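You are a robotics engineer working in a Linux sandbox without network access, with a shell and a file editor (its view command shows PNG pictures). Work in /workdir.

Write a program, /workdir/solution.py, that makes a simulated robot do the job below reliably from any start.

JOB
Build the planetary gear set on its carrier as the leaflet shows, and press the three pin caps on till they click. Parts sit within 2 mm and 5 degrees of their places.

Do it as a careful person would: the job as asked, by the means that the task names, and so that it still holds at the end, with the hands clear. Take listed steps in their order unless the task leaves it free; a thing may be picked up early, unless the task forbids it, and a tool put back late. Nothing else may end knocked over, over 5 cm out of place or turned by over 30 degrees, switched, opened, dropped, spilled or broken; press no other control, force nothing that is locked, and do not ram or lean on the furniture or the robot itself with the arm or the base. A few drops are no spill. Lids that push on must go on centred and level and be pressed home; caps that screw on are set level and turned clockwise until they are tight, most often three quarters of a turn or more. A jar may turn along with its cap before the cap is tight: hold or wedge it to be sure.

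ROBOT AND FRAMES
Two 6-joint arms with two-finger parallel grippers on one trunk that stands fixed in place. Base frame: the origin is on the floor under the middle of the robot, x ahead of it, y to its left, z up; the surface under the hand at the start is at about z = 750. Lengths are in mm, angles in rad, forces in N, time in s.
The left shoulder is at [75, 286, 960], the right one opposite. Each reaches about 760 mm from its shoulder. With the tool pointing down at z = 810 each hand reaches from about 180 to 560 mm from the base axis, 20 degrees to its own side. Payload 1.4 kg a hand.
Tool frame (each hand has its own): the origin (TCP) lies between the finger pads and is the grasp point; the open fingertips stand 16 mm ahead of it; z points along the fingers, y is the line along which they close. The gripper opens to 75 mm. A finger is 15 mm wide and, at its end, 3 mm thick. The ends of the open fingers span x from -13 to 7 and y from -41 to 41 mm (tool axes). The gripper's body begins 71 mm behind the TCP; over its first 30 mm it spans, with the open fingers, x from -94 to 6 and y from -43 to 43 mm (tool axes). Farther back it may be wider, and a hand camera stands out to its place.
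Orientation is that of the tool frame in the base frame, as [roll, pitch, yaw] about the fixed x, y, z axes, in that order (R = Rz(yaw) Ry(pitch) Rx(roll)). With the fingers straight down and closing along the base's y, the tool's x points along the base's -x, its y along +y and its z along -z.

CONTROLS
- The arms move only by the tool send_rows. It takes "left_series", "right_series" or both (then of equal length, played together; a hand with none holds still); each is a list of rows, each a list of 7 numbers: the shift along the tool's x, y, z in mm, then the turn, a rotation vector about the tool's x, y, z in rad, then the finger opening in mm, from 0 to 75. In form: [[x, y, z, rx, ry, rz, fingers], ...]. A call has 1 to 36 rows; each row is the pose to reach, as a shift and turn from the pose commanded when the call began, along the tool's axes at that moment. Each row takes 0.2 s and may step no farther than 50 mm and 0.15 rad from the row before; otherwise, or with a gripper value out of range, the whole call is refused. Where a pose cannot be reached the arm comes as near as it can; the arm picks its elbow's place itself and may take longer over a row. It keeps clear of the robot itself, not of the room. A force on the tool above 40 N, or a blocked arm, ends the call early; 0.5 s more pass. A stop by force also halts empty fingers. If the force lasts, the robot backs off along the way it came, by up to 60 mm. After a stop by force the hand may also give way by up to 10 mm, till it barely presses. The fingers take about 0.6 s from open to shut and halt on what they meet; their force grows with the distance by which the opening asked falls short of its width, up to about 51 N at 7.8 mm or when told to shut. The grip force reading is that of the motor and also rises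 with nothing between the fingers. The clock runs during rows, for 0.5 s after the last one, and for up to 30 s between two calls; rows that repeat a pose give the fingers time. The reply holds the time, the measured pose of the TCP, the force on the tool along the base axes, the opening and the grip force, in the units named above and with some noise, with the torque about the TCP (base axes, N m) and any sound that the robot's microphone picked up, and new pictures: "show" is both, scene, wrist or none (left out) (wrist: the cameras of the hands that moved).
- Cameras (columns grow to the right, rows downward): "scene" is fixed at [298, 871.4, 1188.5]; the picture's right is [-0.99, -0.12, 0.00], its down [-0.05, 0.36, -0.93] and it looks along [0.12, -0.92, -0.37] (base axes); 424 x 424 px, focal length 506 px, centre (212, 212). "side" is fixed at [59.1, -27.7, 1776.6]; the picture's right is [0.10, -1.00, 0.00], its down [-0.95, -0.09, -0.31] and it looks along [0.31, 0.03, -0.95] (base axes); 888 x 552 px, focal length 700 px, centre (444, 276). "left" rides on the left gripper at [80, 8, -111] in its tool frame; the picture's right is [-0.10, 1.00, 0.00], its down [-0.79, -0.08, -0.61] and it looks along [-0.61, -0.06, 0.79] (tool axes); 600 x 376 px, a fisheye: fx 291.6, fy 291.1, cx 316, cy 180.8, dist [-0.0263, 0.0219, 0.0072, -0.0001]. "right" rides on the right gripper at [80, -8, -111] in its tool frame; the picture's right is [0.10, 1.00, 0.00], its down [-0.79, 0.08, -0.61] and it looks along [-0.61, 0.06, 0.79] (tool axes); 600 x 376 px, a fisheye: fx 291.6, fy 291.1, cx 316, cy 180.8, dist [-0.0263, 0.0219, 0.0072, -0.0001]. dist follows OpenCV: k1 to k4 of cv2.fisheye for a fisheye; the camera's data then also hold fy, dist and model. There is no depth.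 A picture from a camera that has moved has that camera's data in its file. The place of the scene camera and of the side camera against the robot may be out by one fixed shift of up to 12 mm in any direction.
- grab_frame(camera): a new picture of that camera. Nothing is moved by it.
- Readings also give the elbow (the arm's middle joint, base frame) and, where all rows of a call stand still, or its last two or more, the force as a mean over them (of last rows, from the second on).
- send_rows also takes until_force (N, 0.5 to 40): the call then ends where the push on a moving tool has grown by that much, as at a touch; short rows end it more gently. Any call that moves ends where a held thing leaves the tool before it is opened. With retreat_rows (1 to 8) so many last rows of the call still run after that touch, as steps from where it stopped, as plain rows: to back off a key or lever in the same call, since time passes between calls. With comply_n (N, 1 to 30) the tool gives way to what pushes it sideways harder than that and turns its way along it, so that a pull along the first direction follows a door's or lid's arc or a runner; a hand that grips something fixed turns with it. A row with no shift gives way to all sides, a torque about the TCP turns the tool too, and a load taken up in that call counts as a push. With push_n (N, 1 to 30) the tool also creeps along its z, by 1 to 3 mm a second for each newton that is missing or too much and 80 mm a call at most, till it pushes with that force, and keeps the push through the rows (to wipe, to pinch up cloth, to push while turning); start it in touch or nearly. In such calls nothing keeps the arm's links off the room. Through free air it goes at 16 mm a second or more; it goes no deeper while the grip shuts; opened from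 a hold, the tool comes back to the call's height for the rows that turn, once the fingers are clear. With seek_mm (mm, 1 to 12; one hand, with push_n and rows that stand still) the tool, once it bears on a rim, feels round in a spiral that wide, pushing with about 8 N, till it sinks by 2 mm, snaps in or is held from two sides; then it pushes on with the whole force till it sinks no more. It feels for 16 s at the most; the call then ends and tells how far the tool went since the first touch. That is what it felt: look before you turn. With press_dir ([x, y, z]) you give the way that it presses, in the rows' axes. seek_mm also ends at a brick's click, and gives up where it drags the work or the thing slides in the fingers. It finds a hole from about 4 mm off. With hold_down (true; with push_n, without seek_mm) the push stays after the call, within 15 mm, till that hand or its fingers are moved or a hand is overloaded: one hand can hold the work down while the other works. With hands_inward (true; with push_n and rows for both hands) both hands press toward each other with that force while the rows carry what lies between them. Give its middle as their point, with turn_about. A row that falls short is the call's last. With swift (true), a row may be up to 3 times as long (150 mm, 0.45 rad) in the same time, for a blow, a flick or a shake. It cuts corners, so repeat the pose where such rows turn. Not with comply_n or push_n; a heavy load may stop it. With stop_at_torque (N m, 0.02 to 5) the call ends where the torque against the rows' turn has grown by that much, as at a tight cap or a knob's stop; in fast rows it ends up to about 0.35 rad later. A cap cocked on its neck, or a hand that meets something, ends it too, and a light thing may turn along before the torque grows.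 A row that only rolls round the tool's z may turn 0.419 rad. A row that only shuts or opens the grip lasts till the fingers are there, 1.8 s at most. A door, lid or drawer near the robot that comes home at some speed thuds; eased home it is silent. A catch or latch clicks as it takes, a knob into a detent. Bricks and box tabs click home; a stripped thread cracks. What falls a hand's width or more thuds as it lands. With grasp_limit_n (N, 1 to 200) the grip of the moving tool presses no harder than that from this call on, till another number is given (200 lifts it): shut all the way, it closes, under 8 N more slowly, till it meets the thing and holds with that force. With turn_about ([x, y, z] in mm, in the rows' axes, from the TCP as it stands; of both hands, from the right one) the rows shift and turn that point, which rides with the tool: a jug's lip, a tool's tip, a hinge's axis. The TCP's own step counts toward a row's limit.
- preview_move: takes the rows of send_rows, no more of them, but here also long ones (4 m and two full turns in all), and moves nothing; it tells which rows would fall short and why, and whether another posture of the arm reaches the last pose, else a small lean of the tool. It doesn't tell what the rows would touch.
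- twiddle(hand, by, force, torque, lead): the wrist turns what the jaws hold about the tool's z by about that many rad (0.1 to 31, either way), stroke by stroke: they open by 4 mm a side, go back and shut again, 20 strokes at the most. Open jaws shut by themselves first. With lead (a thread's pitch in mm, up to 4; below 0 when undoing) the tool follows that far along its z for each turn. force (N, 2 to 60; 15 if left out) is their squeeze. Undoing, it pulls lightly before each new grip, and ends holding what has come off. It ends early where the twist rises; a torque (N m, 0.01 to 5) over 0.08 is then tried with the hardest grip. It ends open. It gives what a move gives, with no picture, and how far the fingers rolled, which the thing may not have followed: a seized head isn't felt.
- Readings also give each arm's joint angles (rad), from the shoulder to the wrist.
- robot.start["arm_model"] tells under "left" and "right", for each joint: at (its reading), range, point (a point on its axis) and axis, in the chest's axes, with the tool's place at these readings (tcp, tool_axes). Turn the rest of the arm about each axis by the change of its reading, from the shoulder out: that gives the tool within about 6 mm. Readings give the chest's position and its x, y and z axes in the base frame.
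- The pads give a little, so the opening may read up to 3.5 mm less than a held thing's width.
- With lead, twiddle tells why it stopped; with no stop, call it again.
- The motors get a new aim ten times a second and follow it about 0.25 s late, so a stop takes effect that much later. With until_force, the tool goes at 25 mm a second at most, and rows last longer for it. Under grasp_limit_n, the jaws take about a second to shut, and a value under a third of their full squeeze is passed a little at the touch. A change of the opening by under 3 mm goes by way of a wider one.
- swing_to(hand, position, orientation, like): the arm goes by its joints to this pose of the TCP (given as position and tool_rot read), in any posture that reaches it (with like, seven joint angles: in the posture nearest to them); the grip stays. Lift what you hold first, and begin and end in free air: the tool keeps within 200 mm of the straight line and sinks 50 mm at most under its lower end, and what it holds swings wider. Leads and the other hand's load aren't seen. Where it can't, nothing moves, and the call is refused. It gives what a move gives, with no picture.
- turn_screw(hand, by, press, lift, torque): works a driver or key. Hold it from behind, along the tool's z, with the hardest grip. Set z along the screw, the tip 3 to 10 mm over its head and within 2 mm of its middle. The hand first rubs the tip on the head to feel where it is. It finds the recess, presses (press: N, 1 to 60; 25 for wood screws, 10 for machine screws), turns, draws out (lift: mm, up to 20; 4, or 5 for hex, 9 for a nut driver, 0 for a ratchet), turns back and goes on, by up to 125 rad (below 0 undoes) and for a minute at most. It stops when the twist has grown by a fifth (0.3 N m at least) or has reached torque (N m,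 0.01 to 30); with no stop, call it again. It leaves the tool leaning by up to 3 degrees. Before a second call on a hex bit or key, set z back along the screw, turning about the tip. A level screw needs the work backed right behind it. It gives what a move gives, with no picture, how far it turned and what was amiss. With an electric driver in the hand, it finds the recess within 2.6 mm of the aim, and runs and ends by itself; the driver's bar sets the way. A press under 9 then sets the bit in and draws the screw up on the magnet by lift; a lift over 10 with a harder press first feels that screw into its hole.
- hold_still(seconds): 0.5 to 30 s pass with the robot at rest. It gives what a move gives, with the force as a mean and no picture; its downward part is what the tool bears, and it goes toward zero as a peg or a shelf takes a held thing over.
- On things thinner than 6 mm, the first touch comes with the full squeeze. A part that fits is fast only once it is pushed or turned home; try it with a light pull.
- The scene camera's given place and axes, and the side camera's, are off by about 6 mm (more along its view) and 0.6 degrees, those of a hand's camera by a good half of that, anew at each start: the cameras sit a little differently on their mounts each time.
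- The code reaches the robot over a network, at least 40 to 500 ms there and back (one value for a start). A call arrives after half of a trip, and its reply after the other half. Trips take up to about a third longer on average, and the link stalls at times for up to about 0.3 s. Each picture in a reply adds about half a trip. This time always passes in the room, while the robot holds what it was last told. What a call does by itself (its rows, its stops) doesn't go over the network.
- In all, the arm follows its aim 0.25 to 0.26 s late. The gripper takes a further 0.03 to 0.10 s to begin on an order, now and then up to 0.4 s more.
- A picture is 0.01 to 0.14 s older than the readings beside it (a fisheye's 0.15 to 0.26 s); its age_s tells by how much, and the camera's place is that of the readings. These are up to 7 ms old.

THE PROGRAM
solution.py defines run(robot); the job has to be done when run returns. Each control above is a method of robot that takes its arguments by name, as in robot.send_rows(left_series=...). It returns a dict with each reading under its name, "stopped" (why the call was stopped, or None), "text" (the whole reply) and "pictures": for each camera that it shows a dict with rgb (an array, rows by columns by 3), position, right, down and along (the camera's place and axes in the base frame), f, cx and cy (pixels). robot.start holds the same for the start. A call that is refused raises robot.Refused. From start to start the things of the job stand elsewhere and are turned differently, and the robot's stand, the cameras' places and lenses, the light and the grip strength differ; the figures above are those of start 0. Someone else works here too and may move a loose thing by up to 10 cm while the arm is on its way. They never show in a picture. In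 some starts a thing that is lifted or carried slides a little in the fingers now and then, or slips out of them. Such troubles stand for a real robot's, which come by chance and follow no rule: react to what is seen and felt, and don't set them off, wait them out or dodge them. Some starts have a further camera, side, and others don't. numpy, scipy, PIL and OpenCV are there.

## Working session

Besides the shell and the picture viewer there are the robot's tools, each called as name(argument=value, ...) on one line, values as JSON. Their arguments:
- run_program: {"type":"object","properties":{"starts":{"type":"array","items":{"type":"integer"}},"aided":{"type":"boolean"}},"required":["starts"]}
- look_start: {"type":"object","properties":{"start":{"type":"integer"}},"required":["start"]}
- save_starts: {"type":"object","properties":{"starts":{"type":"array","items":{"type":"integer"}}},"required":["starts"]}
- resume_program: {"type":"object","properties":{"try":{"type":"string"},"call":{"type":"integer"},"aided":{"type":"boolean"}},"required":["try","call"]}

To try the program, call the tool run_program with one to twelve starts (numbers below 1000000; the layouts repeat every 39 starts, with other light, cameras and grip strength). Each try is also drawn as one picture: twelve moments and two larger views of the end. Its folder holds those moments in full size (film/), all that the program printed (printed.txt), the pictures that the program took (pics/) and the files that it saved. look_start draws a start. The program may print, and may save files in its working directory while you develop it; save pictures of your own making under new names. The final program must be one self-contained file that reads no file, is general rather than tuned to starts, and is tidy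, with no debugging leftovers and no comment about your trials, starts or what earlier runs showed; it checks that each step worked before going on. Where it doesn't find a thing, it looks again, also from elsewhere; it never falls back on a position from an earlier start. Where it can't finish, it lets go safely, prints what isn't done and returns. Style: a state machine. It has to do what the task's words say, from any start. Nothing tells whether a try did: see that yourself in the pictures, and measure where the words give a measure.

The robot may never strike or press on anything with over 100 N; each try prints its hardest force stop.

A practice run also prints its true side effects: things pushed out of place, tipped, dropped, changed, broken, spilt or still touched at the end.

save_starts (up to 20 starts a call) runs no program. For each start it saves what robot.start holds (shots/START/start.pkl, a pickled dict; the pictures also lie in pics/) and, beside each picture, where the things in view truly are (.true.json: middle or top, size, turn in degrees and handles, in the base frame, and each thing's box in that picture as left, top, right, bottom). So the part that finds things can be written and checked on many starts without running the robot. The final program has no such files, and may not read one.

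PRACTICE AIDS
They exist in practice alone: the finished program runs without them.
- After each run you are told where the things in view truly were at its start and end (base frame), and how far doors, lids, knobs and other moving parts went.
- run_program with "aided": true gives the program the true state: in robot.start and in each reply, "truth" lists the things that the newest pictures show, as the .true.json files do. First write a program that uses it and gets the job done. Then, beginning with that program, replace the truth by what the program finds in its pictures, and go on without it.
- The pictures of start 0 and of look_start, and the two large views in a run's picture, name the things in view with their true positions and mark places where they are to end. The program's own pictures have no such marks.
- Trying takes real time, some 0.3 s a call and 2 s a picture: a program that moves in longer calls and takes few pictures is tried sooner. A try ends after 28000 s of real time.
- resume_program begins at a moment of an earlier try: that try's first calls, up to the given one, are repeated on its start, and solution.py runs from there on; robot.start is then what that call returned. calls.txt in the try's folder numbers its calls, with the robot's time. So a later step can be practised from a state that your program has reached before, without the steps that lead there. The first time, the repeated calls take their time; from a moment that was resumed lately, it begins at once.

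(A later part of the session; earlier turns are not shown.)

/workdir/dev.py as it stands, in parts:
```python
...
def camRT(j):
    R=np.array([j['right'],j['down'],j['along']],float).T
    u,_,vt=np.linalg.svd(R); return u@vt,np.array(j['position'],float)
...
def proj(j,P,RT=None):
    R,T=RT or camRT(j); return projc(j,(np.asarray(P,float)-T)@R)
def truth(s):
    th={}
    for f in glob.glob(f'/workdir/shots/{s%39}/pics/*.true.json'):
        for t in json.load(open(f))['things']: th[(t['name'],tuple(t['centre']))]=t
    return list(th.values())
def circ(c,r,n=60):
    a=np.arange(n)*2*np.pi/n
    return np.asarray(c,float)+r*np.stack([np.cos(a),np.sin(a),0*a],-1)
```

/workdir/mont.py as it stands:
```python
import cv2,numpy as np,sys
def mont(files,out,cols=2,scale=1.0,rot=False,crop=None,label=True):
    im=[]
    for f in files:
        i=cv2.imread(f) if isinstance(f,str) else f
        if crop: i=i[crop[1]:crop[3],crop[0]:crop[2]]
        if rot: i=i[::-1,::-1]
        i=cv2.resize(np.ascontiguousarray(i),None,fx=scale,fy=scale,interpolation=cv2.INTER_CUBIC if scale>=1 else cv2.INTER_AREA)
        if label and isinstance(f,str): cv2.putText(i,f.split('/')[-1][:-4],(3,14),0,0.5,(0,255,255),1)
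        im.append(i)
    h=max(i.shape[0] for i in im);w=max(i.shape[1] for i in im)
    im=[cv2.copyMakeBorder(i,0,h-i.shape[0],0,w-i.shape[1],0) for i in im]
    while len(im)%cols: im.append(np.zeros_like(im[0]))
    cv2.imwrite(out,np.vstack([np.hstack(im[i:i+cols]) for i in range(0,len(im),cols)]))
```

```bash
cd /workdir; head -56 runs/004_start11/printed.txt | cut -c1-230; python3 -c "
from dev import *
L=pickle.load(open('runs/004_start11/log.pkl','rb'))
P=[(i,l['o']['pictures'][l['h']]['rgb'][...,::-1]) for i,l in enumerate(L) if l['o']['pictures']]
print([p[0] for p in P])
mont([p[1][:250,90:540] for p in P[1:7]],'v/a.png',2,2,True)
mont([p[1][:250,90:540] for p in P[8:16]],'v/b.png',2,2,True)
"
```

```text
0  right cmd [ 300. -400. 1000.] err [-1.  -1.3  0. ] [-0.38 -0.11 -0.09] F [-0.8, 0.3, -1.0] w 75.0 0.0 None
1  left cmd [440.  15. 950.] err [-3.7 -1.3  1.4] [ 0.2  -0.04  0.03] F [-1.6, 1.6, -1.6] w 75.0 0.0 None
2  left cmd [409.99 -16.76 913.31] err [ 2.8  0.6 -2.3] [0.6  0.45 0.5 ] F [1.9, -0.8, 1.2] w 75.0 0.0 None
3  left cmd [419.31 -28.51 828.31] err [3.2 0.8 2.8] [ 0.09 -0.12  0.22] F [-0.5, 0.0, 1.1] w 75.0 0.0 None
4  left cmd [409.99 -16.76 913.31] err [ 1.3  0.5 -4.2] [0.55 0.41 0.1 ] F [-0.4, -0.2, -0.6] w 75.0 0.1 None
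5  left cmd [423.38  -5.69 913.31] err [0.1 0.5 1.8] [-0.26 -0.01 -0.2 ] F [-1.4, 0.3, 0.0] w 75.0 0.1 None
6  left cmd [437.2  -11.53 828.31] err [ 0.  -2.6  5. ] [-0.3  -0.12 -0.02] F [0.0, -0.5, 0.2] w 75.0 0.0 None
7  left cmd [423.38  -5.69 913.31] err [-0.7  1.9 -6.8] [ 0.43  0.63 -0.07] F [0.2, 0.6, -0.8] w 75.0 0.0 None
8  left cmd [430.1   13.95 913.31] err [-0.7  0.5  1. ] [-0.12  0.27 -0.2 ] F [-0.5, -0.2, -0.9] w 75.0 0.0 None
9  left cmd [444.81  16.93 828.31] err [ 2.  -1.9  4.1] [-0.2  -0.39  0.06] F [-0.3, -1.0, 0.3] w 75.0 0.1 None
10  left cmd [430.1   13.95 913.31] err [ 0.2  1.2 -3.6] [ 0.37  0.42 -0.13] F [-0.2, -0.1, -0.2] w 75.0 0.0 None
11  left cmd [389.44 -19.68 913.31] err [-0.7 -0.7  1.4] [-0.09 -0.33  0.15] F [-1.2, 0.5, -0.2] w 75.0 0.0 None
12  left cmd [390.5  -34.64 828.31] err [ 3.2 -0.9  4.8] [-0.49 -0.39 -0.16] F [0.2, -0.1, 0.2] w 75.0 0.1 None
13  left cmd [389.44 -19.68 913.31] err [-0.4 -1.5 -5.3] [ 0.32  0.3  -0.  ] F [0.0, 1.0, -0.7] w 75.0 0.1 None
14  left cmd [395.24   1.83 886.61] err [  8.8 -17.    5.5] [-24.59 -11.36 -11.3 ] F [-5.6, 4.1, -3.4] w 75.0 0.1 None
15  left cmd [395.24   1.83 816.61] err [  9.2 -38.5   9.2] [-23.4   -9.7  -11.01] F [-3.7, 3.6, -1.2] w 75.0 0.1 None
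16  left cmd [406.84   9.24 886.61] err [ 14.3 -55.8 -51.9] [-18.08 -26.67 -64.4 ] F [-2.4, 1.9, -0.7] w 75.0 0.1 None
17  left cmd [406.84   9.24 816.61] err [ 12.8 -58.2  -9.1] [-17.66 -25.08 -64.14] F [-5.0, 4.6, -2.2] w 75.0 0.1 None
18  left cmd [384.83   6.63 886.61] err [-5.4  4.5 -9.5] [-16.56 -19.17 -63.33] F [0.1, -1.3, -0.8] w 75.0 0.0 None
19  left cmd [384.83   6.63 816.61] err [  8.8 -17.6  21.7] [-15.09 -21.57 -62.88] F [2.2, -1.5, -0.4] w 74.8 0.1 stopped in row 4 (left hand): the force on the tool passed its limit at 40 N (the readings are from after the stop);
20  left cmd [400. 100. 950.] err [ 60.9 -30.9  15.2] [-15.42 -21.55 -63.36] F [-2.3, 0.9, -0.9] w 75.0 0.1 None
21  left cmd [529.22 114.   897.18] err [   6.7 -162.4   75.2] [-15.38 -21.17 -63.  ] F [-1.2, 0.6, -0.2] w 75.0 0.0 None
22 bear left cmd [514.22 114.   797.18] err [  29.5 -191.8   77.3] [-15.7  -21.48 -63.17] F [0.9, 0.5, 0.1] w 75.0 0.1 None
23  left cmd [529.22 114.   897.18] err [   3.8 -166.    65.5] [-15.59 -20.7  -62.99] F [-0.2, -1.1, -1.2] w 75.0 0.1 None
24  left cmd [483. 114. 859.] err [  42.6 -147.3   73.4] [-19.44 -28.33 -62.17] F [-2.6, 2.4, 0.5] w 75.0 0.0 None
25 bear left cmd [488. 114. 789.] err [  33.2 -149.3  116. ] [-19.25 -24.97 -62.24] F [0.1, 0.7, -1.1] w 75.0 0.1 None
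26  left cmd [483. 114. 859.] err [  26.1 -116.4  117.6] [-18.96 -27.63 -62.28] F [2.2, -1.7, 2.0] w 75.0 0.0 None
27  left cmd [534.22 240.   897.18] err [  94.6 -206.8  124. ] [-19.17 -25.74 -62.13] F [-3.2, 0.9, -1.6] w 75.0 0.0 None
28 spider left cmd [519.22 240.   793.18] err [ 138.5 -245.7  172.3] [-18.38 -32.4  -63.49] F [0.9, 0.3, 3.5] w 74.8 0.0 None
29  left cmd [534.22 240.   897.18] err [  96.1 -207.6  121.4] [-19.6  -25.51 -61.93] F [-0.3, 0.1, -1.3] w 75.0 0.0 None
30  left cmd [488. 240. 859.] err [ 142.4 -207.6  159.9] [-36.93 -53.54 -56.14] F [0.0, -0.1, 0.4] w 75.0 0.1 None
31 spider left cmd [493. 240. 789.] err [ 138.9 -209.6  231.4] [-36.73 -54.08 -56.34] F [0.8, -1.0, -0.1] w 75.0 0.0 None
32  left cmd [488. 240. 859.] err [ 114.  -151.6  192.1] [-36.85 -53.58 -56.06] F [6.8, -1.5, 1.8] w 75.0 0.1 None
33  left cmd [290.06 214.77 897.18] err [266.1 -67.2  59.3] [-36.07 -36.26 -23.86] F [-0.2, -0.9, -0.3] w 75.0 0.0 None
34 sun left cmd [290.05 229.77 797.18] err [ 322.1 -134.7  101.4] [-36.02 -38.46 -24.45] F [-3.3, 0.2, 0.7] w 75.0 0.2 None
35  left cmd [290.06 214.77 897.18] err [266.7 -67.3  54.4] [-36.19 -36.12 -23.97] F [-0.8, -0.8, -0.3] w 75.0 0.1 None
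36  left cmd [290.02 260.99 859.  ] err [ 308.  -102.6   52.7] [-36.59 -36.45 -23.78] F [4.2, -0.4, -0.1] w 75.0 0.0 None
37 sun left cmd [290.03 255.99 789.  ] err [ 332.6 -147.3   84.3] [-36.47 -36.66 -23.94] F [-2.2, -0.2, -0.5] w 75.0 0.1 None
38  left cmd [290.02 260.99 859.  ] err [ 308.8 -106.    52.8] [-36.21 -36.68 -23.83] F [4.7, -1.2, -0.2] w 75.0 0.2 None
39  left cmd [233.06 -70.23 897.18] err [129.5  18.  137.5] [-36.14 -36.47 -23.98] F [0.7, -0.6, 1.1] w 75.0 0.1 None
40 ring left cmd [233.05 -55.23 796.18] err [177.1 -51.3 172.5] [-36.36 -36.75 -24.01] F [-2.7, 3.4, -1.4] w 75.0 0.1 None
41  left cmd [233.06 -70.23 897.18] err [129.5  16.3 139.4] [-36.44 -36.75 -23.82] F [1.3, -1.4, 0.0] w 75.0 0.0 None
42  left cmd [233.02 -24.01 859.  ] err [168.4 -18.3 135.8] [-36.69 -36.84 -23.96] F [-0.1, 0.6, -2.1] w 75.0 0.0 None
43 ring left cmd [233.01  -9.01 789.  ] err [203.5 -68.3 156.1] [-36.4  -36.59 -23.86] F [-2.0, 0.4, -0.3] w 75.0 0.1 None
44  left cmd [233.02 -24.01 859.  ] err [170.6 -20.7 135.4] [-36.72 -36.95 -23.93] F [0.8, -1.0, 0.2] w 75.0 0.0 None
45 fingers left cmd [430.  15. 900.] err [ 87.5 -38.8 198.3] [-29.91 -42.37 -42.02] F [0.9, -1.8, -0.5] w 75.0 0.1 None
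46 fingers left cmd [430.  15. 900.] err [ 88.  -39.1 206. ] [-30.47 -43.65 -42.21] F [-1.6, 0.8, -1.1] w 49.9 0.1 None
47 fingers left cmd [430.  15. 900.] err [ 87.9 -39.3 206.7] [-30.41 -43.81 -42.01] F [-2.2, 0.9, -0.4] w 29.9 0.0 None
48 fingers left cmd [430.  15. 900.] err [ 87.7 -39.  207.5] [-30.41 -43.81 -42.01] F [-0.1, 0.4, 0.1] w 16.1 0.0 None
49 fingers left cmd [430.  15. 900.] err [ 87.8 -38.8 207.4] [-30.41 -43.81 -42.01] F [-0.5, 0.6, 0.0] w 0.0 38.7 None
50  left cmd [430.  15. 900.] err [ 87.6 -39.1 201.2] [-30.39 -42.84 -41.87] F [-0.1, -0.3, -0.9] w 74.8 0.1 None
51 rand left cmd [421.98  16.01 852.05] err [112.7 -68.  220.9] [-30.24 -43.91 -41.45] F [-0.8, 0.4, -0.5] w 74.8 0.0 None
52 rand left cmd [496.44 160.85 886.47] err [ 109.3 -166.   211.4] [-12.34 -54.77 -80.25] F [-4.1, 2.1, -2.0] w 74.8 0.1 None
53 rand left cmd [483.06 132.83 864.99] err [ 110.  -146.3  193.7] [-12.79 -53.87 -79.9 ] F [4.7, -1.3, 1.1] w 74.8 0.0 None
54 rand left cmd [283.56 188.37 882.36] err [371.2 -33.5  78.6] [-11.96 -54.28 -80.  ] F [-3.5, 0.5, 0.0] w 74.8 0.1 None
55 rand left cmd [519.25 321.76 884.28] err [ 154.8 -190.5  127. ] [   7.17  -56.3  -105.78] F [-0.3, 1.3, 0.0] w 74.8 0.0 None
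[1, 3, 6, 9, 12, 15, 17, 19, 22, 25, 28, 31, 34, 37, 40, 43, 45, 46, 47, 48, 49, 51, 52, 53, 54, 55, 56, 57, 58, 59, 60, 61, 62, 63, 64, 65, 66, 67, 68, 69, 70, 71, 72, 73, 74, 75, 76, 77, 78, 79, 80, 82, 83, 84, 85, 86, 87, 88, 89, 90, 91, 92, 93, 94, 95, 96, 97, 98, 99, 100, 101, 102, 103, 104, 105, 106, 107, 108, 109, 110, 111]
```

View /workdir/v/a.png

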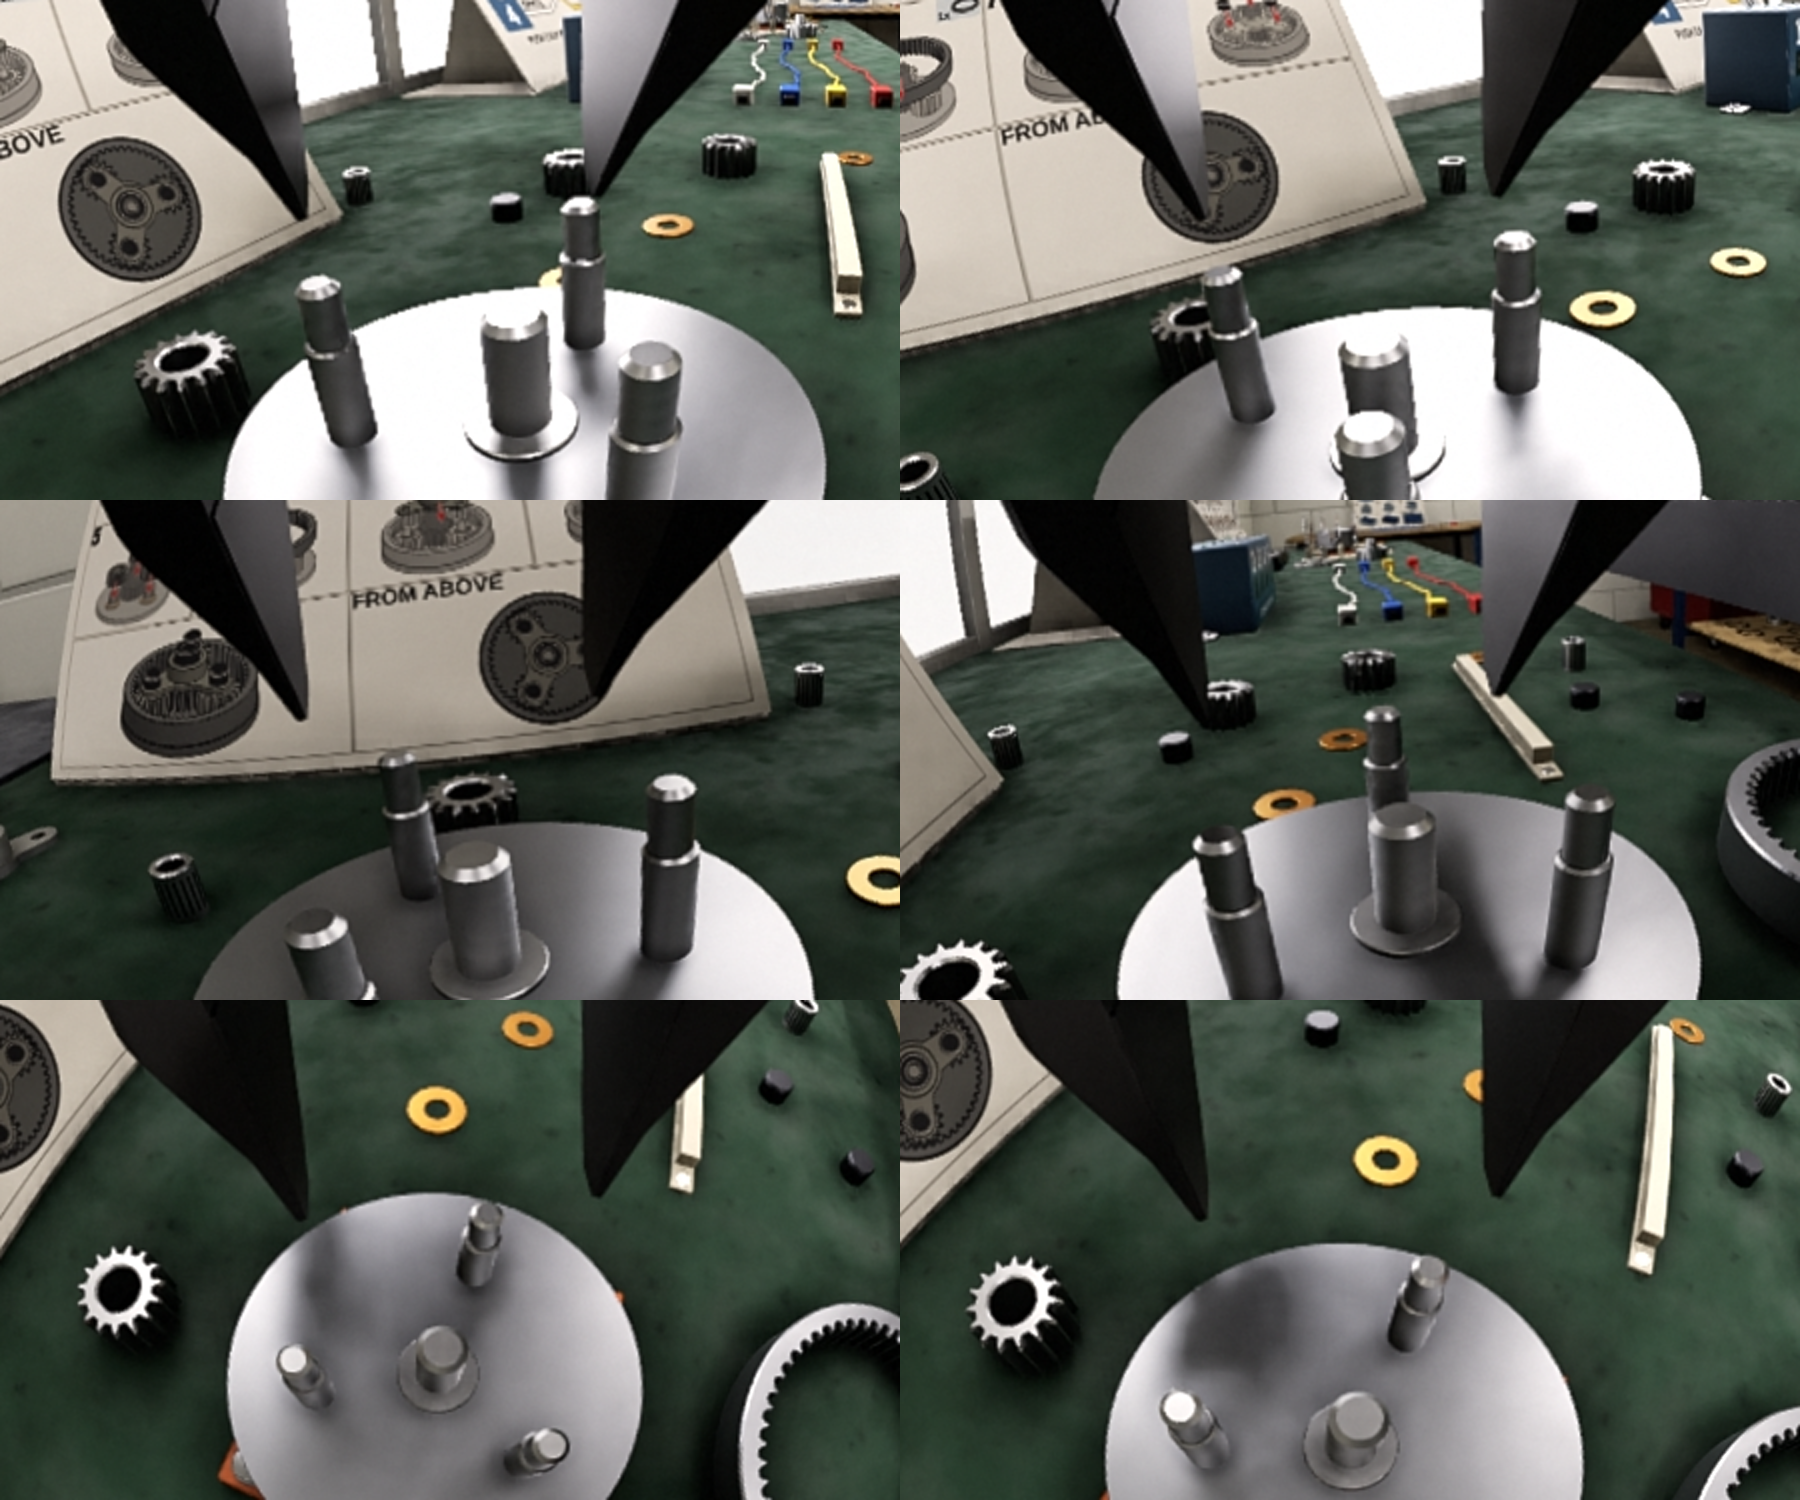

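```bash
cd /workdir; python3 -c "
from dev import *
L=pickle.load(open('runs/004_start11/log.pkl','rb'))
print(L[14]['o']['text']); print(L[19]['o']['text'])
for s in (0,11,3):
  st=pickle.load(open(f'shots/{s}/start.pkl','rb'))
  for h in ('left','right'):
    m=st['arm_model'][h]
    def fk(q):
        R=np.eye(3);t=np.zeros(3)
        for a,p,d in zip(m['axis'],m['point'],np.array(q)-m['at']):
            a=np.array(a);p=np.array(p)
            if a@a<.1: continue
            r=Ro.from_rotvec(a/np.linalg.norm(a)*d).as_matrix()
            t=t+R@(p-r@p);R=R@r
        return t+R@m['tcp']+st['chest position'],R@np.array(m['tool_axes']).T
    E=[]
    for l in L:
        o=l['o'];p,R=fk(o[h+'_joint angles']);Rm=Ro.from_euler('xyz',o[h+'_tool_rot']).as_matrix()
        E.append([*(p-o[h+'_position']),*np.degrees(Ro.from_matrix(R@Rm.T).as_rotvec())])
    print(s,h,np.mean(E,0),np.std(E,0))
    # zero pose
    R=np.eye(3);t=np.zeros(3)
    for a,p,d in zip(m['axis'],m['point'],-np.array(m['at'])):
        a=np.array(a);p=np.array(p)
        if a@a<.1: continue
        if s==0: print('  ',R@a,t+R@p)
        r=Ro.from_rotvec(a/np.linalg.norm(a)*d).as_matrix()
        t=t+R@(p-r@p);R=R@r
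    print(fk(np.zeros(7))[0],fk(np.zeros(7))[1].T.ravel())
"
```

```text
time: 29.0
left_position: [404.0, -15.2, 892.1]
left_tool_rot: [-3.079, 0.068, 2.03]
left_contact_force: [-5.6, 4.1, -3.4]
left_torque: [-0.17, -0.17, -0.02]
left_width: 75.0
left_grasp_force: 0.1
left_joint angles: [0.745, 1.049, 0.0, 0.59, 1.461, 1.487, -0.367]
left_elbow: [243.0, 131.0, 1092.1]
left hand out of reach, approached as far as the arm can: row 8 (row 8: joint 4 at its end (1 is at the shoulder); short by 3.0 mm and 0.105 rad)
right_position: [299.2, -401.1, 1000.6]
right_tool_rot: [-3.136, 0.002, 3.14]
right_contact_force: [-0.9, 0.7, -0.1]
right_torque: [0.01, 0.02, 0.01]
right_width: 75.0
right_grasp_force: 0.1
right_joint angles: [-0.34, 0.106, 0.0, 1.63, 1.4, 1.576, -0.34]
right_elbow: [105.1, -316.1, 1222.0]
left joints allow a turn about the tool's z of: [1.745, -2.443]
chest position: [0.0, 0.1, 959.8]
chest axes: [[1.0, 0.0, 0.0], [0.0, 1.0, 0.0], [0.0, 0.0, 1.0]]
time: 38.5
left_position: [393.6, -11.0, 838.3]
left_tool_rot: [2.665, -0.435, 0.422]
left_contact_force: [2.2, -1.5, -0.4]
left_torque: [0.06, -0.02, 0.03]
left_width: 74.8
left_grasp_force: 0.1
left_joint angles: [0.934, 0.456, 0.0, 2.157, -0.049, 1.841, -1.974]
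left_elbow: [141.1, 191.0, 1197.0]
right_position: [299.4, -401.2, 1000.7]
right_tool_rot: [-3.135, 0.003, -3.141]
right_contact_force: [0.5, 0.0, 0.4]
right_torque: [0.0, -0.02, 0.0]
right_width: 75.0
right_grasp_force: 0.2
right_joint angles: [-0.34, 0.106, 0.0, 1.63, 1.4, 1.576, -0.34]
right_elbow: [105.1, -316.1, 1222.0]
left joints allow a turn about the tool's z of: [0.0, -4.189]
chest position: [0.0, 0.1, 959.8]
chest axes: [[1.0, 0.0, 0.0], [0.0, 1.0, 0.0], [0.0, 0.0, 1.0]]
stops so far: 1, the hardest at 40 N
stopped in row 4 (left hand): the force on the tool passed its limit at 40 N (the readings are from after the stop); the commanded pose is now the measured one
0 left [-0.04  0.03  0.04  0.01 -0.01  0.  ] [0.22 0.34 0.34 0.05 0.06 0.06]
   [ 0.  0. -1.] [ 60.  300.  -40.9]
   [-0.  1.  0.] [ 80.03 300.     0.  ]
   [-0.  1. -0.] [ 80.07 299.97 263.96]
   [-0.  1.  0.] [ 20.06 299.96 508.87]
   [-1. -0. -0.] [-19.44 299.98 582.84]
   [-0.  1. -0.] [ 20.03 264.65 582.89]
[  64.07  133.53 1542.84] [ 1.  0.  0.  0.  0.  1.  0. -1.  0.]
0 right [-0.03 -0.13  0.2  -0.01 -0.05 -0.01] [0.14 0.15 0.18 0.03 0.05 0.05]
   [0. 0. 1.] [  60.  -300.   -40.9]
   [0. 1. 0.] [  79.97 -299.95    0.  ]
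   [ 0.  1. -0.] [  79.97 -300.    264.02]
   [ 0.  1. -0.] [  19.96 -299.96  509.01]
   [ 1. -0.  0.] [ -19.54 -299.94  583.07]
   [0. 1. 0.] [  19.91 -264.7   583.14]
[  63.92 -133.8  1543.14] [ 1. -0. -0. -0.  0. -1.  0.  1.  0.]
11 left [-0.02  0.22 -0.16  0.01 -0.    0.  ] [0.23 0.35 0.35 0.04 0.07 0.06]
[  64.05  133.76 1542.74] [ 1. -0. -0.  0. -0.  1. -0. -1.  0.]
11 right [-0.03  0.11 -0.05 -0.   -0.05 -0.  ] [0.14 0.14 0.18 0.03 0.06 0.05]
[  63.95 -133.52 1542.82] [ 1. -0.  0.  0. -0. -1.  0.  1. -0.]
3 left [-0.07  0.12  0.15  0.01 -0.01  0.  ] [0.23 0.35 0.34 0.05 0.06 0.06]
[  63.89  133.7  1543.18] [ 1. -0.  0.  0.  0.  1. -0. -1.  0.]
3 right [-0.11 -0.01  0.2  -0.01 -0.04  0.  ] [0.15 0.14 0.18 0.03 0.05 0.05]
[  63.9  -133.69 1543.18] [ 1. -0. -0. -0.  0. -1.  0.  1. -0.]
```

```bash
cd /workdir; cat >> dev.py <<'E'
class Kin:
    def __init__(s,st,h):
        m=st['arm_model'][h]; k=[0,1,3,4,5,6]; s.k=k
        s.a=np.array(m['axis'])[k]; s.a/=np.linalg.norm(s.a,axis=1)[:,None]
        s.pt=np.array(m['point'])[k]+[0,0,960]; s.at=np.array(m['at'])[k]; s.tcp=np.array(m['tcp'])+[0,0,960]
        u,_,vt=np.linalg.svd(np.array(m['tool_axes']).T); s.R0=u@vt; s.rng=np.array(m['range'])[k]
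    def fk(s,q,jac=False):
        R=np.eye(3);t=np.zeros(3);A=[];P=[]
        for a,p,d in zip(s.a,s.pt,q-s.at):
            A.append(R@a);P.append(t+R@p)
            r=cv2.Rodrigues(a*d)[0]; t=t+R@(p-r@p);R=R@r
        p=t+R@s.tcp
        if jac:
            A=np.array(A); return p,R@s.R0,np.vstack([np.cross(A,p-np.array(P)).T,A.T])
        return p,R@s.R0
    def ik(s,p,R,q):
        q=np.array(q,float)
        for i in range(30):
            p0,R0,J=s.fk(q,True); e=np.r_[p-p0,Ro.from_matrix(R@R0.T).as_rotvec()]
            d=np.linalg.solve(J,e); q+=d/max(1,abs(d).max()/.3)
            if abs(d).max()<1e-6:break
        return q
    def read(s,o,h):
        return s.ik(np.array(o[h+'_position']),Ro.from_euler('xyz',o[h+'_tool_rot']).as_matrix(),np.array(o[h+'_joint angles'])[s.k])
E
python3 -c "
from dev import *
np.set_printoptions(precision=3,suppress=True,linewidth=170)
L=pickle.load(open('runs/004_start11/log.pkl','rb'))
st=pickle.load(open(f'shots/11/start.pkl','rb'))
Q=np.array([l['o']['left_joint angles'] for l in L]); print(Q.min(0),Q.max(0))
for l in L:
    for t in l['o']['text'].split('\n'):
        if 'reach' in t: print(l['o'][l['h']+'_joint angles'],t[50:200])
K=Kin(st,'right');pq=None
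for l in L[82:]:
    o=l['o'];q=np.array(o['right_joint angles'])[K.k];qc=K.ik(l['p'],l['R'],q)
    if pq is not None: print(qc-pq,np.round((q-qc)*1000),np.round((K.read(o,'right')-q)*1000,1))
    pq=qc
"
```

```text
[-0.634  0.021  0.     0.267 -0.703  0.34  -2.058] [0.934 1.499 0.    2.721 1.518 2.18  0.852]
[0.745, 1.049, 0.0, 0.59, 1.461, 1.487, -0.367] rm can: row 8 (row 8: joint 4 at its end (1 is at the shoulder); short by 3.0 mm and 0.105 rad)
[0.74, 1.262, 0.0, 0.401, 1.386, 1.435, -0.229] rm can: row 2 (row 2: joint 4 at its end (1 is at the shoulder); short by 4.0 mm and 0.052 rad)
[0.744, 1.361, 0.0, 0.311, 1.405, 1.435, -0.222] rm can: row 1 (row 1: joint 4 at its end (1 is at the shoulder); short by 6.0 mm and 0.0 rad)
[0.567, 1.124, 0.0, 0.333, 1.197, 1.264, -0.473] rm can: row 5 (row 5: the arm can't take that pose from this posture; short by 12.0 mm and 0.105 rad)
[0.574, 1.206, 0.0, 0.267, 1.236, 1.267, -0.471] rm can: row 1 (row 1: the arm can't take that pose from this posture; short by 12.0 mm and 0.0 rad)
[0.283, 1.101, 0.0, 0.288, 0.867, 0.833, -0.447] rm can: row 1 (row 1: the arm is stretched; short by 12.0 mm and 0.105 rad)
[0.284, 1.11, 0.0, 0.269, 0.866, 0.833, -0.447] rm can: row 1 (row 1: the arm is stretched; short by 20.0 mm and 0.0 rad)
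[0.017, 0.689, 0.0, 1.328, 0.853, 0.344, -2.049] rm can: row 9 (row 9: joint 6 at its end (1 is at the shoulder); short by 7.0 mm and 0.052 rad)
[0.515, 0.859, 0.0, 0.291, 1.171, 1.196, -0.106] rm can: row 12 (row 12: the arm can't take that pose from this posture; short by 16.0 mm and 0.105 rad)
[0.387, 0.937, 0.0, 0.328, 0.922, 0.88, -1.051] rm can: row 8 (row 8: the arm is stretched; short by 5.0 mm and 0.035 rad)
[0.155, 1.059, 0.0, 0.358, 0.944, 0.899, -1.187] rm can: row 2 (row 2: the arm is stretched; short by 8.0 mm and 0.017 rad)
[-0.023, 0.607, 0.0, 1.843, 0.15, 0.867, -2.054] rm can: row 8 (row 8: joint 6 at its end (1 is at the shoulder); short by 15.0 mm and 0.052 rad)
[-0.087, 1.223, 0.0, 0.368, 1.026, 0.784, -1.951] rm can: row 6 (row 6: the arm can't take that pose from this posture; short by 26.0 mm and 0.035 rad)
[-0.099, 1.103, 0.0, 0.791, 0.838, 0.764, -2.051] rm can: row 2 (row 2: joint 6 at its end (1 is at the shoulder); short by 25.0 mm and 0.07 rad)
[-0.117, 1.33, 0.0, 0.33, 0.77, 0.845, -1.049] rm can: row 2 (row 2: the arm is stretched; short by 5.0 mm and 0.035 rad)
[-0.208, 1.363, 0.0, 0.358, 0.75, 0.614, -1.581] rm can: row 13 (row 13: the arm is stretched; short by 4.0 mm and 0.0 rad)
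[-0.11, 1.194, 0.0, 0.407, 0.806, 0.799, 0.019] rm can: row 8 (row 8: the arm is stretched; short by 1.0 mm and 0.105 rad)
[-0.11, 1.248, 0.0, 0.274, 0.852, 0.787, -0.173] rm can: row 3 (row 3: the arm is stretched; short by 10.0 mm and 0.122 rad)
[-0.112, 1.251, 0.0, 0.283, 0.836, 0.813, -0.058] rm can: row 2 (row 2: the arm is stretched; short by 4.0 mm and 0.105 rad)
[-0.124, 0.564, 0.0, 1.772, 0.49, 0.848, -2.047] rm can: row 7 (row 7: joint 6 at its end (1 is at the shoulder); short by 3.0 mm and 0.07 rad)
[-0.634, 1.478, 0.0, 0.319, 1.508, 0.627, -1.234] rm can: row 5 (row 5: joint 4 at its end (1 is at the shoulder); short by 17.0 mm and 0.035 rad)
[ 0.109 -0.535  1.071 -0.713  0.169  0.322] [ 0.  7.  4. -4.  5. -6.] [-1.1  0.4  1.8 -2.4 -0.2  0.9]
[-0.617 -0.488  0.67   0.032 -0.159 -1.179] [  2.  -4.  11. -10.   5.   6.] [-0.8 -0.7  0.9 -0.3  0.7 -1.2]
[ 0.569  0.723 -1.112  0.381 -0.01   0.265] [ -1. -20.  42. -23.   6.  -2.] [-0.4  2.5 -4.6  3.3  0.3  0.1]
[-0.283 -0.419  0.788 -0.449 -0.119 -0.931] [ 3.  8. -0. -1. 14.  3.] [ 0.5  0.2 -1.1 -0.3  1.   1.7]
[ 0.42  -0.108 -0.012  0.151  0.109  0.908] [  7.   5.  11. -11.   1.   6.] [-0.5 -0.2  0.5 -0.1 -0.9  1. ]
[-0.192 -0.033  0.199 -0.278 -0.019  0.019] [ 9.  6. -0.  2. 13.  3.] [ 1.1  1.  -0.  -1.1 -0.1 -0. ]
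[-0.674  0.627 -1.087  0.624  0.039 -0.357] [  1. -14.  21. -15.   6.  -0.] [ 0.6  2.3 -4.2  1.8 -1.   0.1]
[-0.127 -0.78   1.183 -0.464  0.031  1.428] [  4.   4.   2.  -4.   2. -10.] [-1.  -0.8 -0.4 -0.  -0.3  0.9]
[ 0.385  0.476 -0.745  0.09  -0.203 -1.521] [ -6. -17.  28. -19.   9.   3.] [-0.5  0.8 -0.4 -0.1 -0.5 -0.9]
[-0.196 -0.727  1.157 -0.319  0.045 -0.198] [-0.  5.  3. -5.  5.  1.] [ 0.8 -0.4  0.7 -1.3  1.1 -0.1]
[-0.014  0.306 -0.48   0.109  0.188  1.235] [ 2. -9.  8. -6.  5. -1.] [ 0.   0.8 -1.   1.6  1.  -1.1]
[ 0.307  0.136 -0.21   0.163  0.03   0.51 ] [ -3.  -6.  13. -12.   1.  -3.] [-1.   0.5 -1.1  0.4  0.4 -0.1]
[ 0.508  0.124 -0.101  0.069 -0.082 -1.984] [-4. -1.  3. -5.  5.  5.] [ 0.4 -1.   0.7 -0.1  0.7 -0.1]
[-0.403  0.494 -0.881  0.42   0.034  0.163] [  1. -15.  23. -17.   3.  -5.] [ 0.1 -0.8  1.2 -0.4 -0.1  0.4]
[-0.243 -0.344  0.645 -0.432 -0.253 -0.265] [ 2.  5.  7. -5. 15.  4.] [ 0.3  1.1 -3.1  0.6  0.4  0.9]
[ 0.074 -0.333  0.399 -0.087  0.345  2.114] [-6.  5.  1. -7. -0. -6.] [-0.2  1.9 -2.   1.6 -0.  -0.4]
[-0.22   0.313 -0.365  0.043 -0.128 -0.768] [  2. -11.  12.  -8.   9.   8.] [ 0.5  1.  -2.4  1.6 -0.6 -1.3]
[ 0.399 -0.611  0.923 -0.4   -0.153 -0.753] [ -6.   5.   7. -10.  10.   5.] [-0.4  1.  -0.1  1.9 -1.  -2.3]
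[ 0.255  0.216 -0.439  0.326 -0.085 -0.569] [-8. -2.  5. -1. 10.  2.] [ 0.8  0.6 -0.9  0.   0.3  0.5]
[ 0.01   0.492 -0.771  0.178  0.214  1.127] [  0. -14.  27. -22.  -0.  -6.] [1.  0.2 0.7 0.7 1.9 1.7]
[-0.442  0.365 -0.639  0.46  -0.006 -0.437] [  1. -36.  60. -30.   1.   6.] [ 0.2  1.4 -3.1  1.9 -1.4  0.7]
[ 0.035 -0.054  0.276 -0.138 -0.009  0.677] [-2.  1. 13. -7.  9. -4.] [-1.3  0.8 -2.4  0.7  0.3  0.6]
[ 0.03  -0.486  0.79  -0.323  0.025 -0.412] [-4.  7. -2. -3.  3.  0.] [ 1.2  0.3  0.1 -0.3  1.1  0.9]
[ 0.015  0.027 -0.151 -0.151 -0.026  0.106] [ -4. -11.  20.  -1.  10.  -6.] [-0.5 -0.9 -0.9  0.3 -0.3 -0.1]
[ 0.271  0.15  -0.149  0.271  0.026 -0.113] [ -3. -19.  35. -17.   5.   2.] [-0.   1.2 -2.4  1.2 -0.6  0.6]
[-0.462 -0.172  0.313 -0.274 -0.102 -0.638] [-3.  4.  3.  1. 13. -1.] [-0.5 -0.   0.3 -1.1 -0.2  0.3]
[ 0.521  0.337 -0.552  0.271  0.079  0.391] [ -2. -18.  31. -17.  -1.  -6.] [-0.5  0.1  0.   0.2  0.4  0.2]
[-0.025 -0.682  1.018 -0.563  0.123  0.832] [-2. 12. -2.  1. -2. -9.] [ 1.3 -1.2  0.1  1.4  0.7  1.1]
[-0.155 -0.053  0.136 -0.005  0.072  0.392] [ 7.  3. 12. -8.  6. -6.] [-0.4 -0.3 -1.2  1.4 -0.2  0.4]
```

```bash
cd /workdir; cat >> dev.py <<'E'
from scipy.optimize import least_squares
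def samp(img,uv):
    uv=np.asarray(uv,np.float32); sh=uv.shape[:-1]; n=int(np.prod(sh)); w=min(n,4000); pad=(-n)%w
    m=np.concatenate([uv.reshape(-1,2),np.zeros((pad,2),np.float32)]).reshape(-1,w,2)
    o=cv2.remap(img,m,None,cv2.INTER_LINEAR,borderMode=cv2.BORDER_REPLICATE)
    return o.reshape(n+pad,-1)[:n].reshape(*sh,*img.shape[2:])
def edges(img,uv,nrm,L,pol=None):
    t=np.arange(-L-1,L+1.01,.5); tg=np.stack([-nrm[:,1],nrm[:,0]],1)
    p=sum(samp(img,uv[:,None]+t[None,:,None]*nrm[:,None]+k*tg[:,None]) for k in(-1,0,1))/3
    g=(p[:,2:]-p[:,:-2]); t=t[1:-1]
    m=np.linalg.norm(g,axis=2)
    if pol is not None: m=m*((np.sign(g.sum(2))*pol[:,None])>=0)
    i=np.argmax((m*np.exp(-.5*(t/L)**2))[:,1:-1],1)+1; k=np.arange(len(uv))
    a,b,c=m[k,i-1],m[k,i],m[k,i+1]
    ok=(b>=a)&(b>=c)
    return t[i]+.5*np.clip(.5*(a-c)/np.minimum(a-2*b+c,-1e-6),-1,1),b*ok
def gmask(h):
    # pixels covered by the open gripper
    m=np.zeros((376,600),np.uint8)
    if h=='left': P=[(243,148),(254,152),(256,305),(392,305),(384,140),(392,132),(480,222),(508,270),(450,376),(200,376),(180,320),(140,272),(150,250)]
    else: P=[(236,136),(246,140),(246,305),(374,305),(378,152),(388,148),(482,250),(490,272),(430,376),(170,376),(118,272),(150,220)]
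    cv2.fillPoly(m,[np.array(P)],1); m[290:]=1
    return cv2.dilate(m,np.ones((7,7)))>0
def pert(RT,x):
    return RT[0]@cv2.Rodrigues(np.array(x[:3],float))[0],RT[1]+x[3:6]
ZD=776.
def scene_circles(s):
    C=[]
    for t in truth(s):
        x,y=t['centre'][:2]; n=t['name']; z=t['foot_top_z'][1]
        if t['tilt']: continue
        if n=='pinion washer': C+=[(x,y,z-.5,12,-1),(x,y,z-.5,5.3,1)]
        if n=='needle bearing': C+=[(x,y,z,8,-1),(x,y,z,5.3,1)]
        if n=='planet pinion': C+=[(x,y,z,8.3,1)]
        if n=='ring gear': C+=[(x,y,z,57,-1)]
        if n=='carrier spider': C+=[(x,y,z,15,0),(x,y,z,11.5,1)]
        if n=='planet carrier': C+=[(x,y,ZD,58,-1)]
    return C
def fitcam(j,h,C,verbose=False):
    img=j['rgb'].astype(np.float32); RT=camRT(j); gm=gmask(h).astype(np.float32)
    P=[];Tn=[];pol=[]
    for x,y,z,r,pl in C:
        n=int(max(16,r*2.5)); c=circ([x,y,z],r,n); P.append(c); Tn.append((c-[x,y,z])/r); pol+= [pl]*n
    P=np.vstack(P);Tn=np.vstack(Tn);pol=np.array(pol)
    def vis(uv,RT): return (uv[:,0]>20)&(uv[:,0]<580)&(uv[:,1]>4)&(uv[:,1]<370)&(samp(gm,uv)<.1)&(np.linalg.norm(P-RT[1],axis=1)<420)&(np.hypot(uv[:,0]-316,uv[:,1]-181)<295)
    g=cv2.GaussianBlur(np.sqrt(img[...,0]),(0,0),2.)
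    best=None
    for rz in np.radians(np.arange(-6,6.1,1.5)):
        r=pert(RT,np.array([0,0,rz,0,0,0])); 
        for rx in np.radians(np.arange(-8,8.1,.6)):
            for ry in np.radians(np.arange(-6,6.1,.6)):
                r=pert(RT,np.array([rx,ry,rz,0,0,0])); u=proj(j,P[::2]+Tn[::2]*pol[::2,None]*1.5,r); 
                v=(u[:,1]>0)&(u[:,1]<280)&(u[:,0]>0)&(u[:,0]<599)
                sc=(samp(g,u)-6)[v].sum()
                if best is None or sc>best[0]: best=(sc,r)
    RT=best[1]
    for L in (9,7,5,4,3,2,2):
        uv=proj(j,P,RT); v=vis(uv,RT)
        tg=proj(j,P+.1*np.cross([0,0,1],Tn),RT)-uv; n=np.stack([tg[:,1],-tg[:,0]],1); n/=np.linalg.norm(n,axis=1)[:,None]
        n*=np.sign(((proj(j,P+.1*Tn,RT)-uv)*n).sum(1))[:,None]
        d,w=edges(img,uv[v],n[v],L,pol[v]); k=w>15; tgt=(uv[v]+d[:,None]*n[v])[k]
        f=lambda x: np.r_[((proj(j,P[v][k],pert(RT,x))-tgt)*n[v][k]).sum(1),x[3:]/20]
        r=least_squares(f,np.zeros(6),loss='cauchy',f_scale=L/5,x_scale=[.003]*3+[1]*3); RT=pert(RT,r.x)
    res=r.fun[:-3]
    cov=np.linalg.inv(r.jac.T@r.jac)
    return RT,np.median(abs(res)),len(res),np.sqrt(np.diag(cov)),uv[v]
E
cat > /tmp/a.py <<'E'
from dev import *
L=pickle.load(open('runs/004_start11/log.pkl','rb'))
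C=scene_circles(11); ims=[];out=[]
for i in range(82,112):
    o=L[i]['o'];j=o['pictures']['right']
    RT,med,n,sd,uv=fitcam(j,'right',C); R0,T0=camRT(j)
    Rt=Ro.from_euler('xyz',o['right_tool_rot']).as_matrix();dR=RT[0]@R0.T
    dp=RT[1]+dR@(o['right_position']-T0)-o['right_position']
    print(i,round(med,2),n,'rot(tool)',Rt.T@np.degrees(Ro.from_matrix(dR).as_rotvec()),'dTCP',dp,'q',np.array(o['right_joint angles'])[[0,1,3,4,5,6]],'sd',np.degrees(sd[:3]).max().round(2))
    im=j['rgb'][...,::-1].copy()
    for u in uv: cv2.circle(im,tuple(int(round(x)) for x in u),0,(255,0,255))
    ims.append(im[:290]);out.append((i,RT,med,n,sd))
mont(ims[:12],'v/a.png',3,1,True);pickle.dump(out,open('/tmp/fit.pkl','wb'))
E
time PYTHONPATH=. python3 /tmp/a.py
```

```text
Traceback (most recent call last):
  File "/tmp/a.py", line 1, in <module>
    from dev import *
  File "/workdir/dev.py", line 1, in <module>
    import numpy as np, cv2, json, glob, pickle
ModuleNotFoundError: No module named 'cv2'

real	0m0.084s
user	0m0.130s
sys	0m0.000s
```

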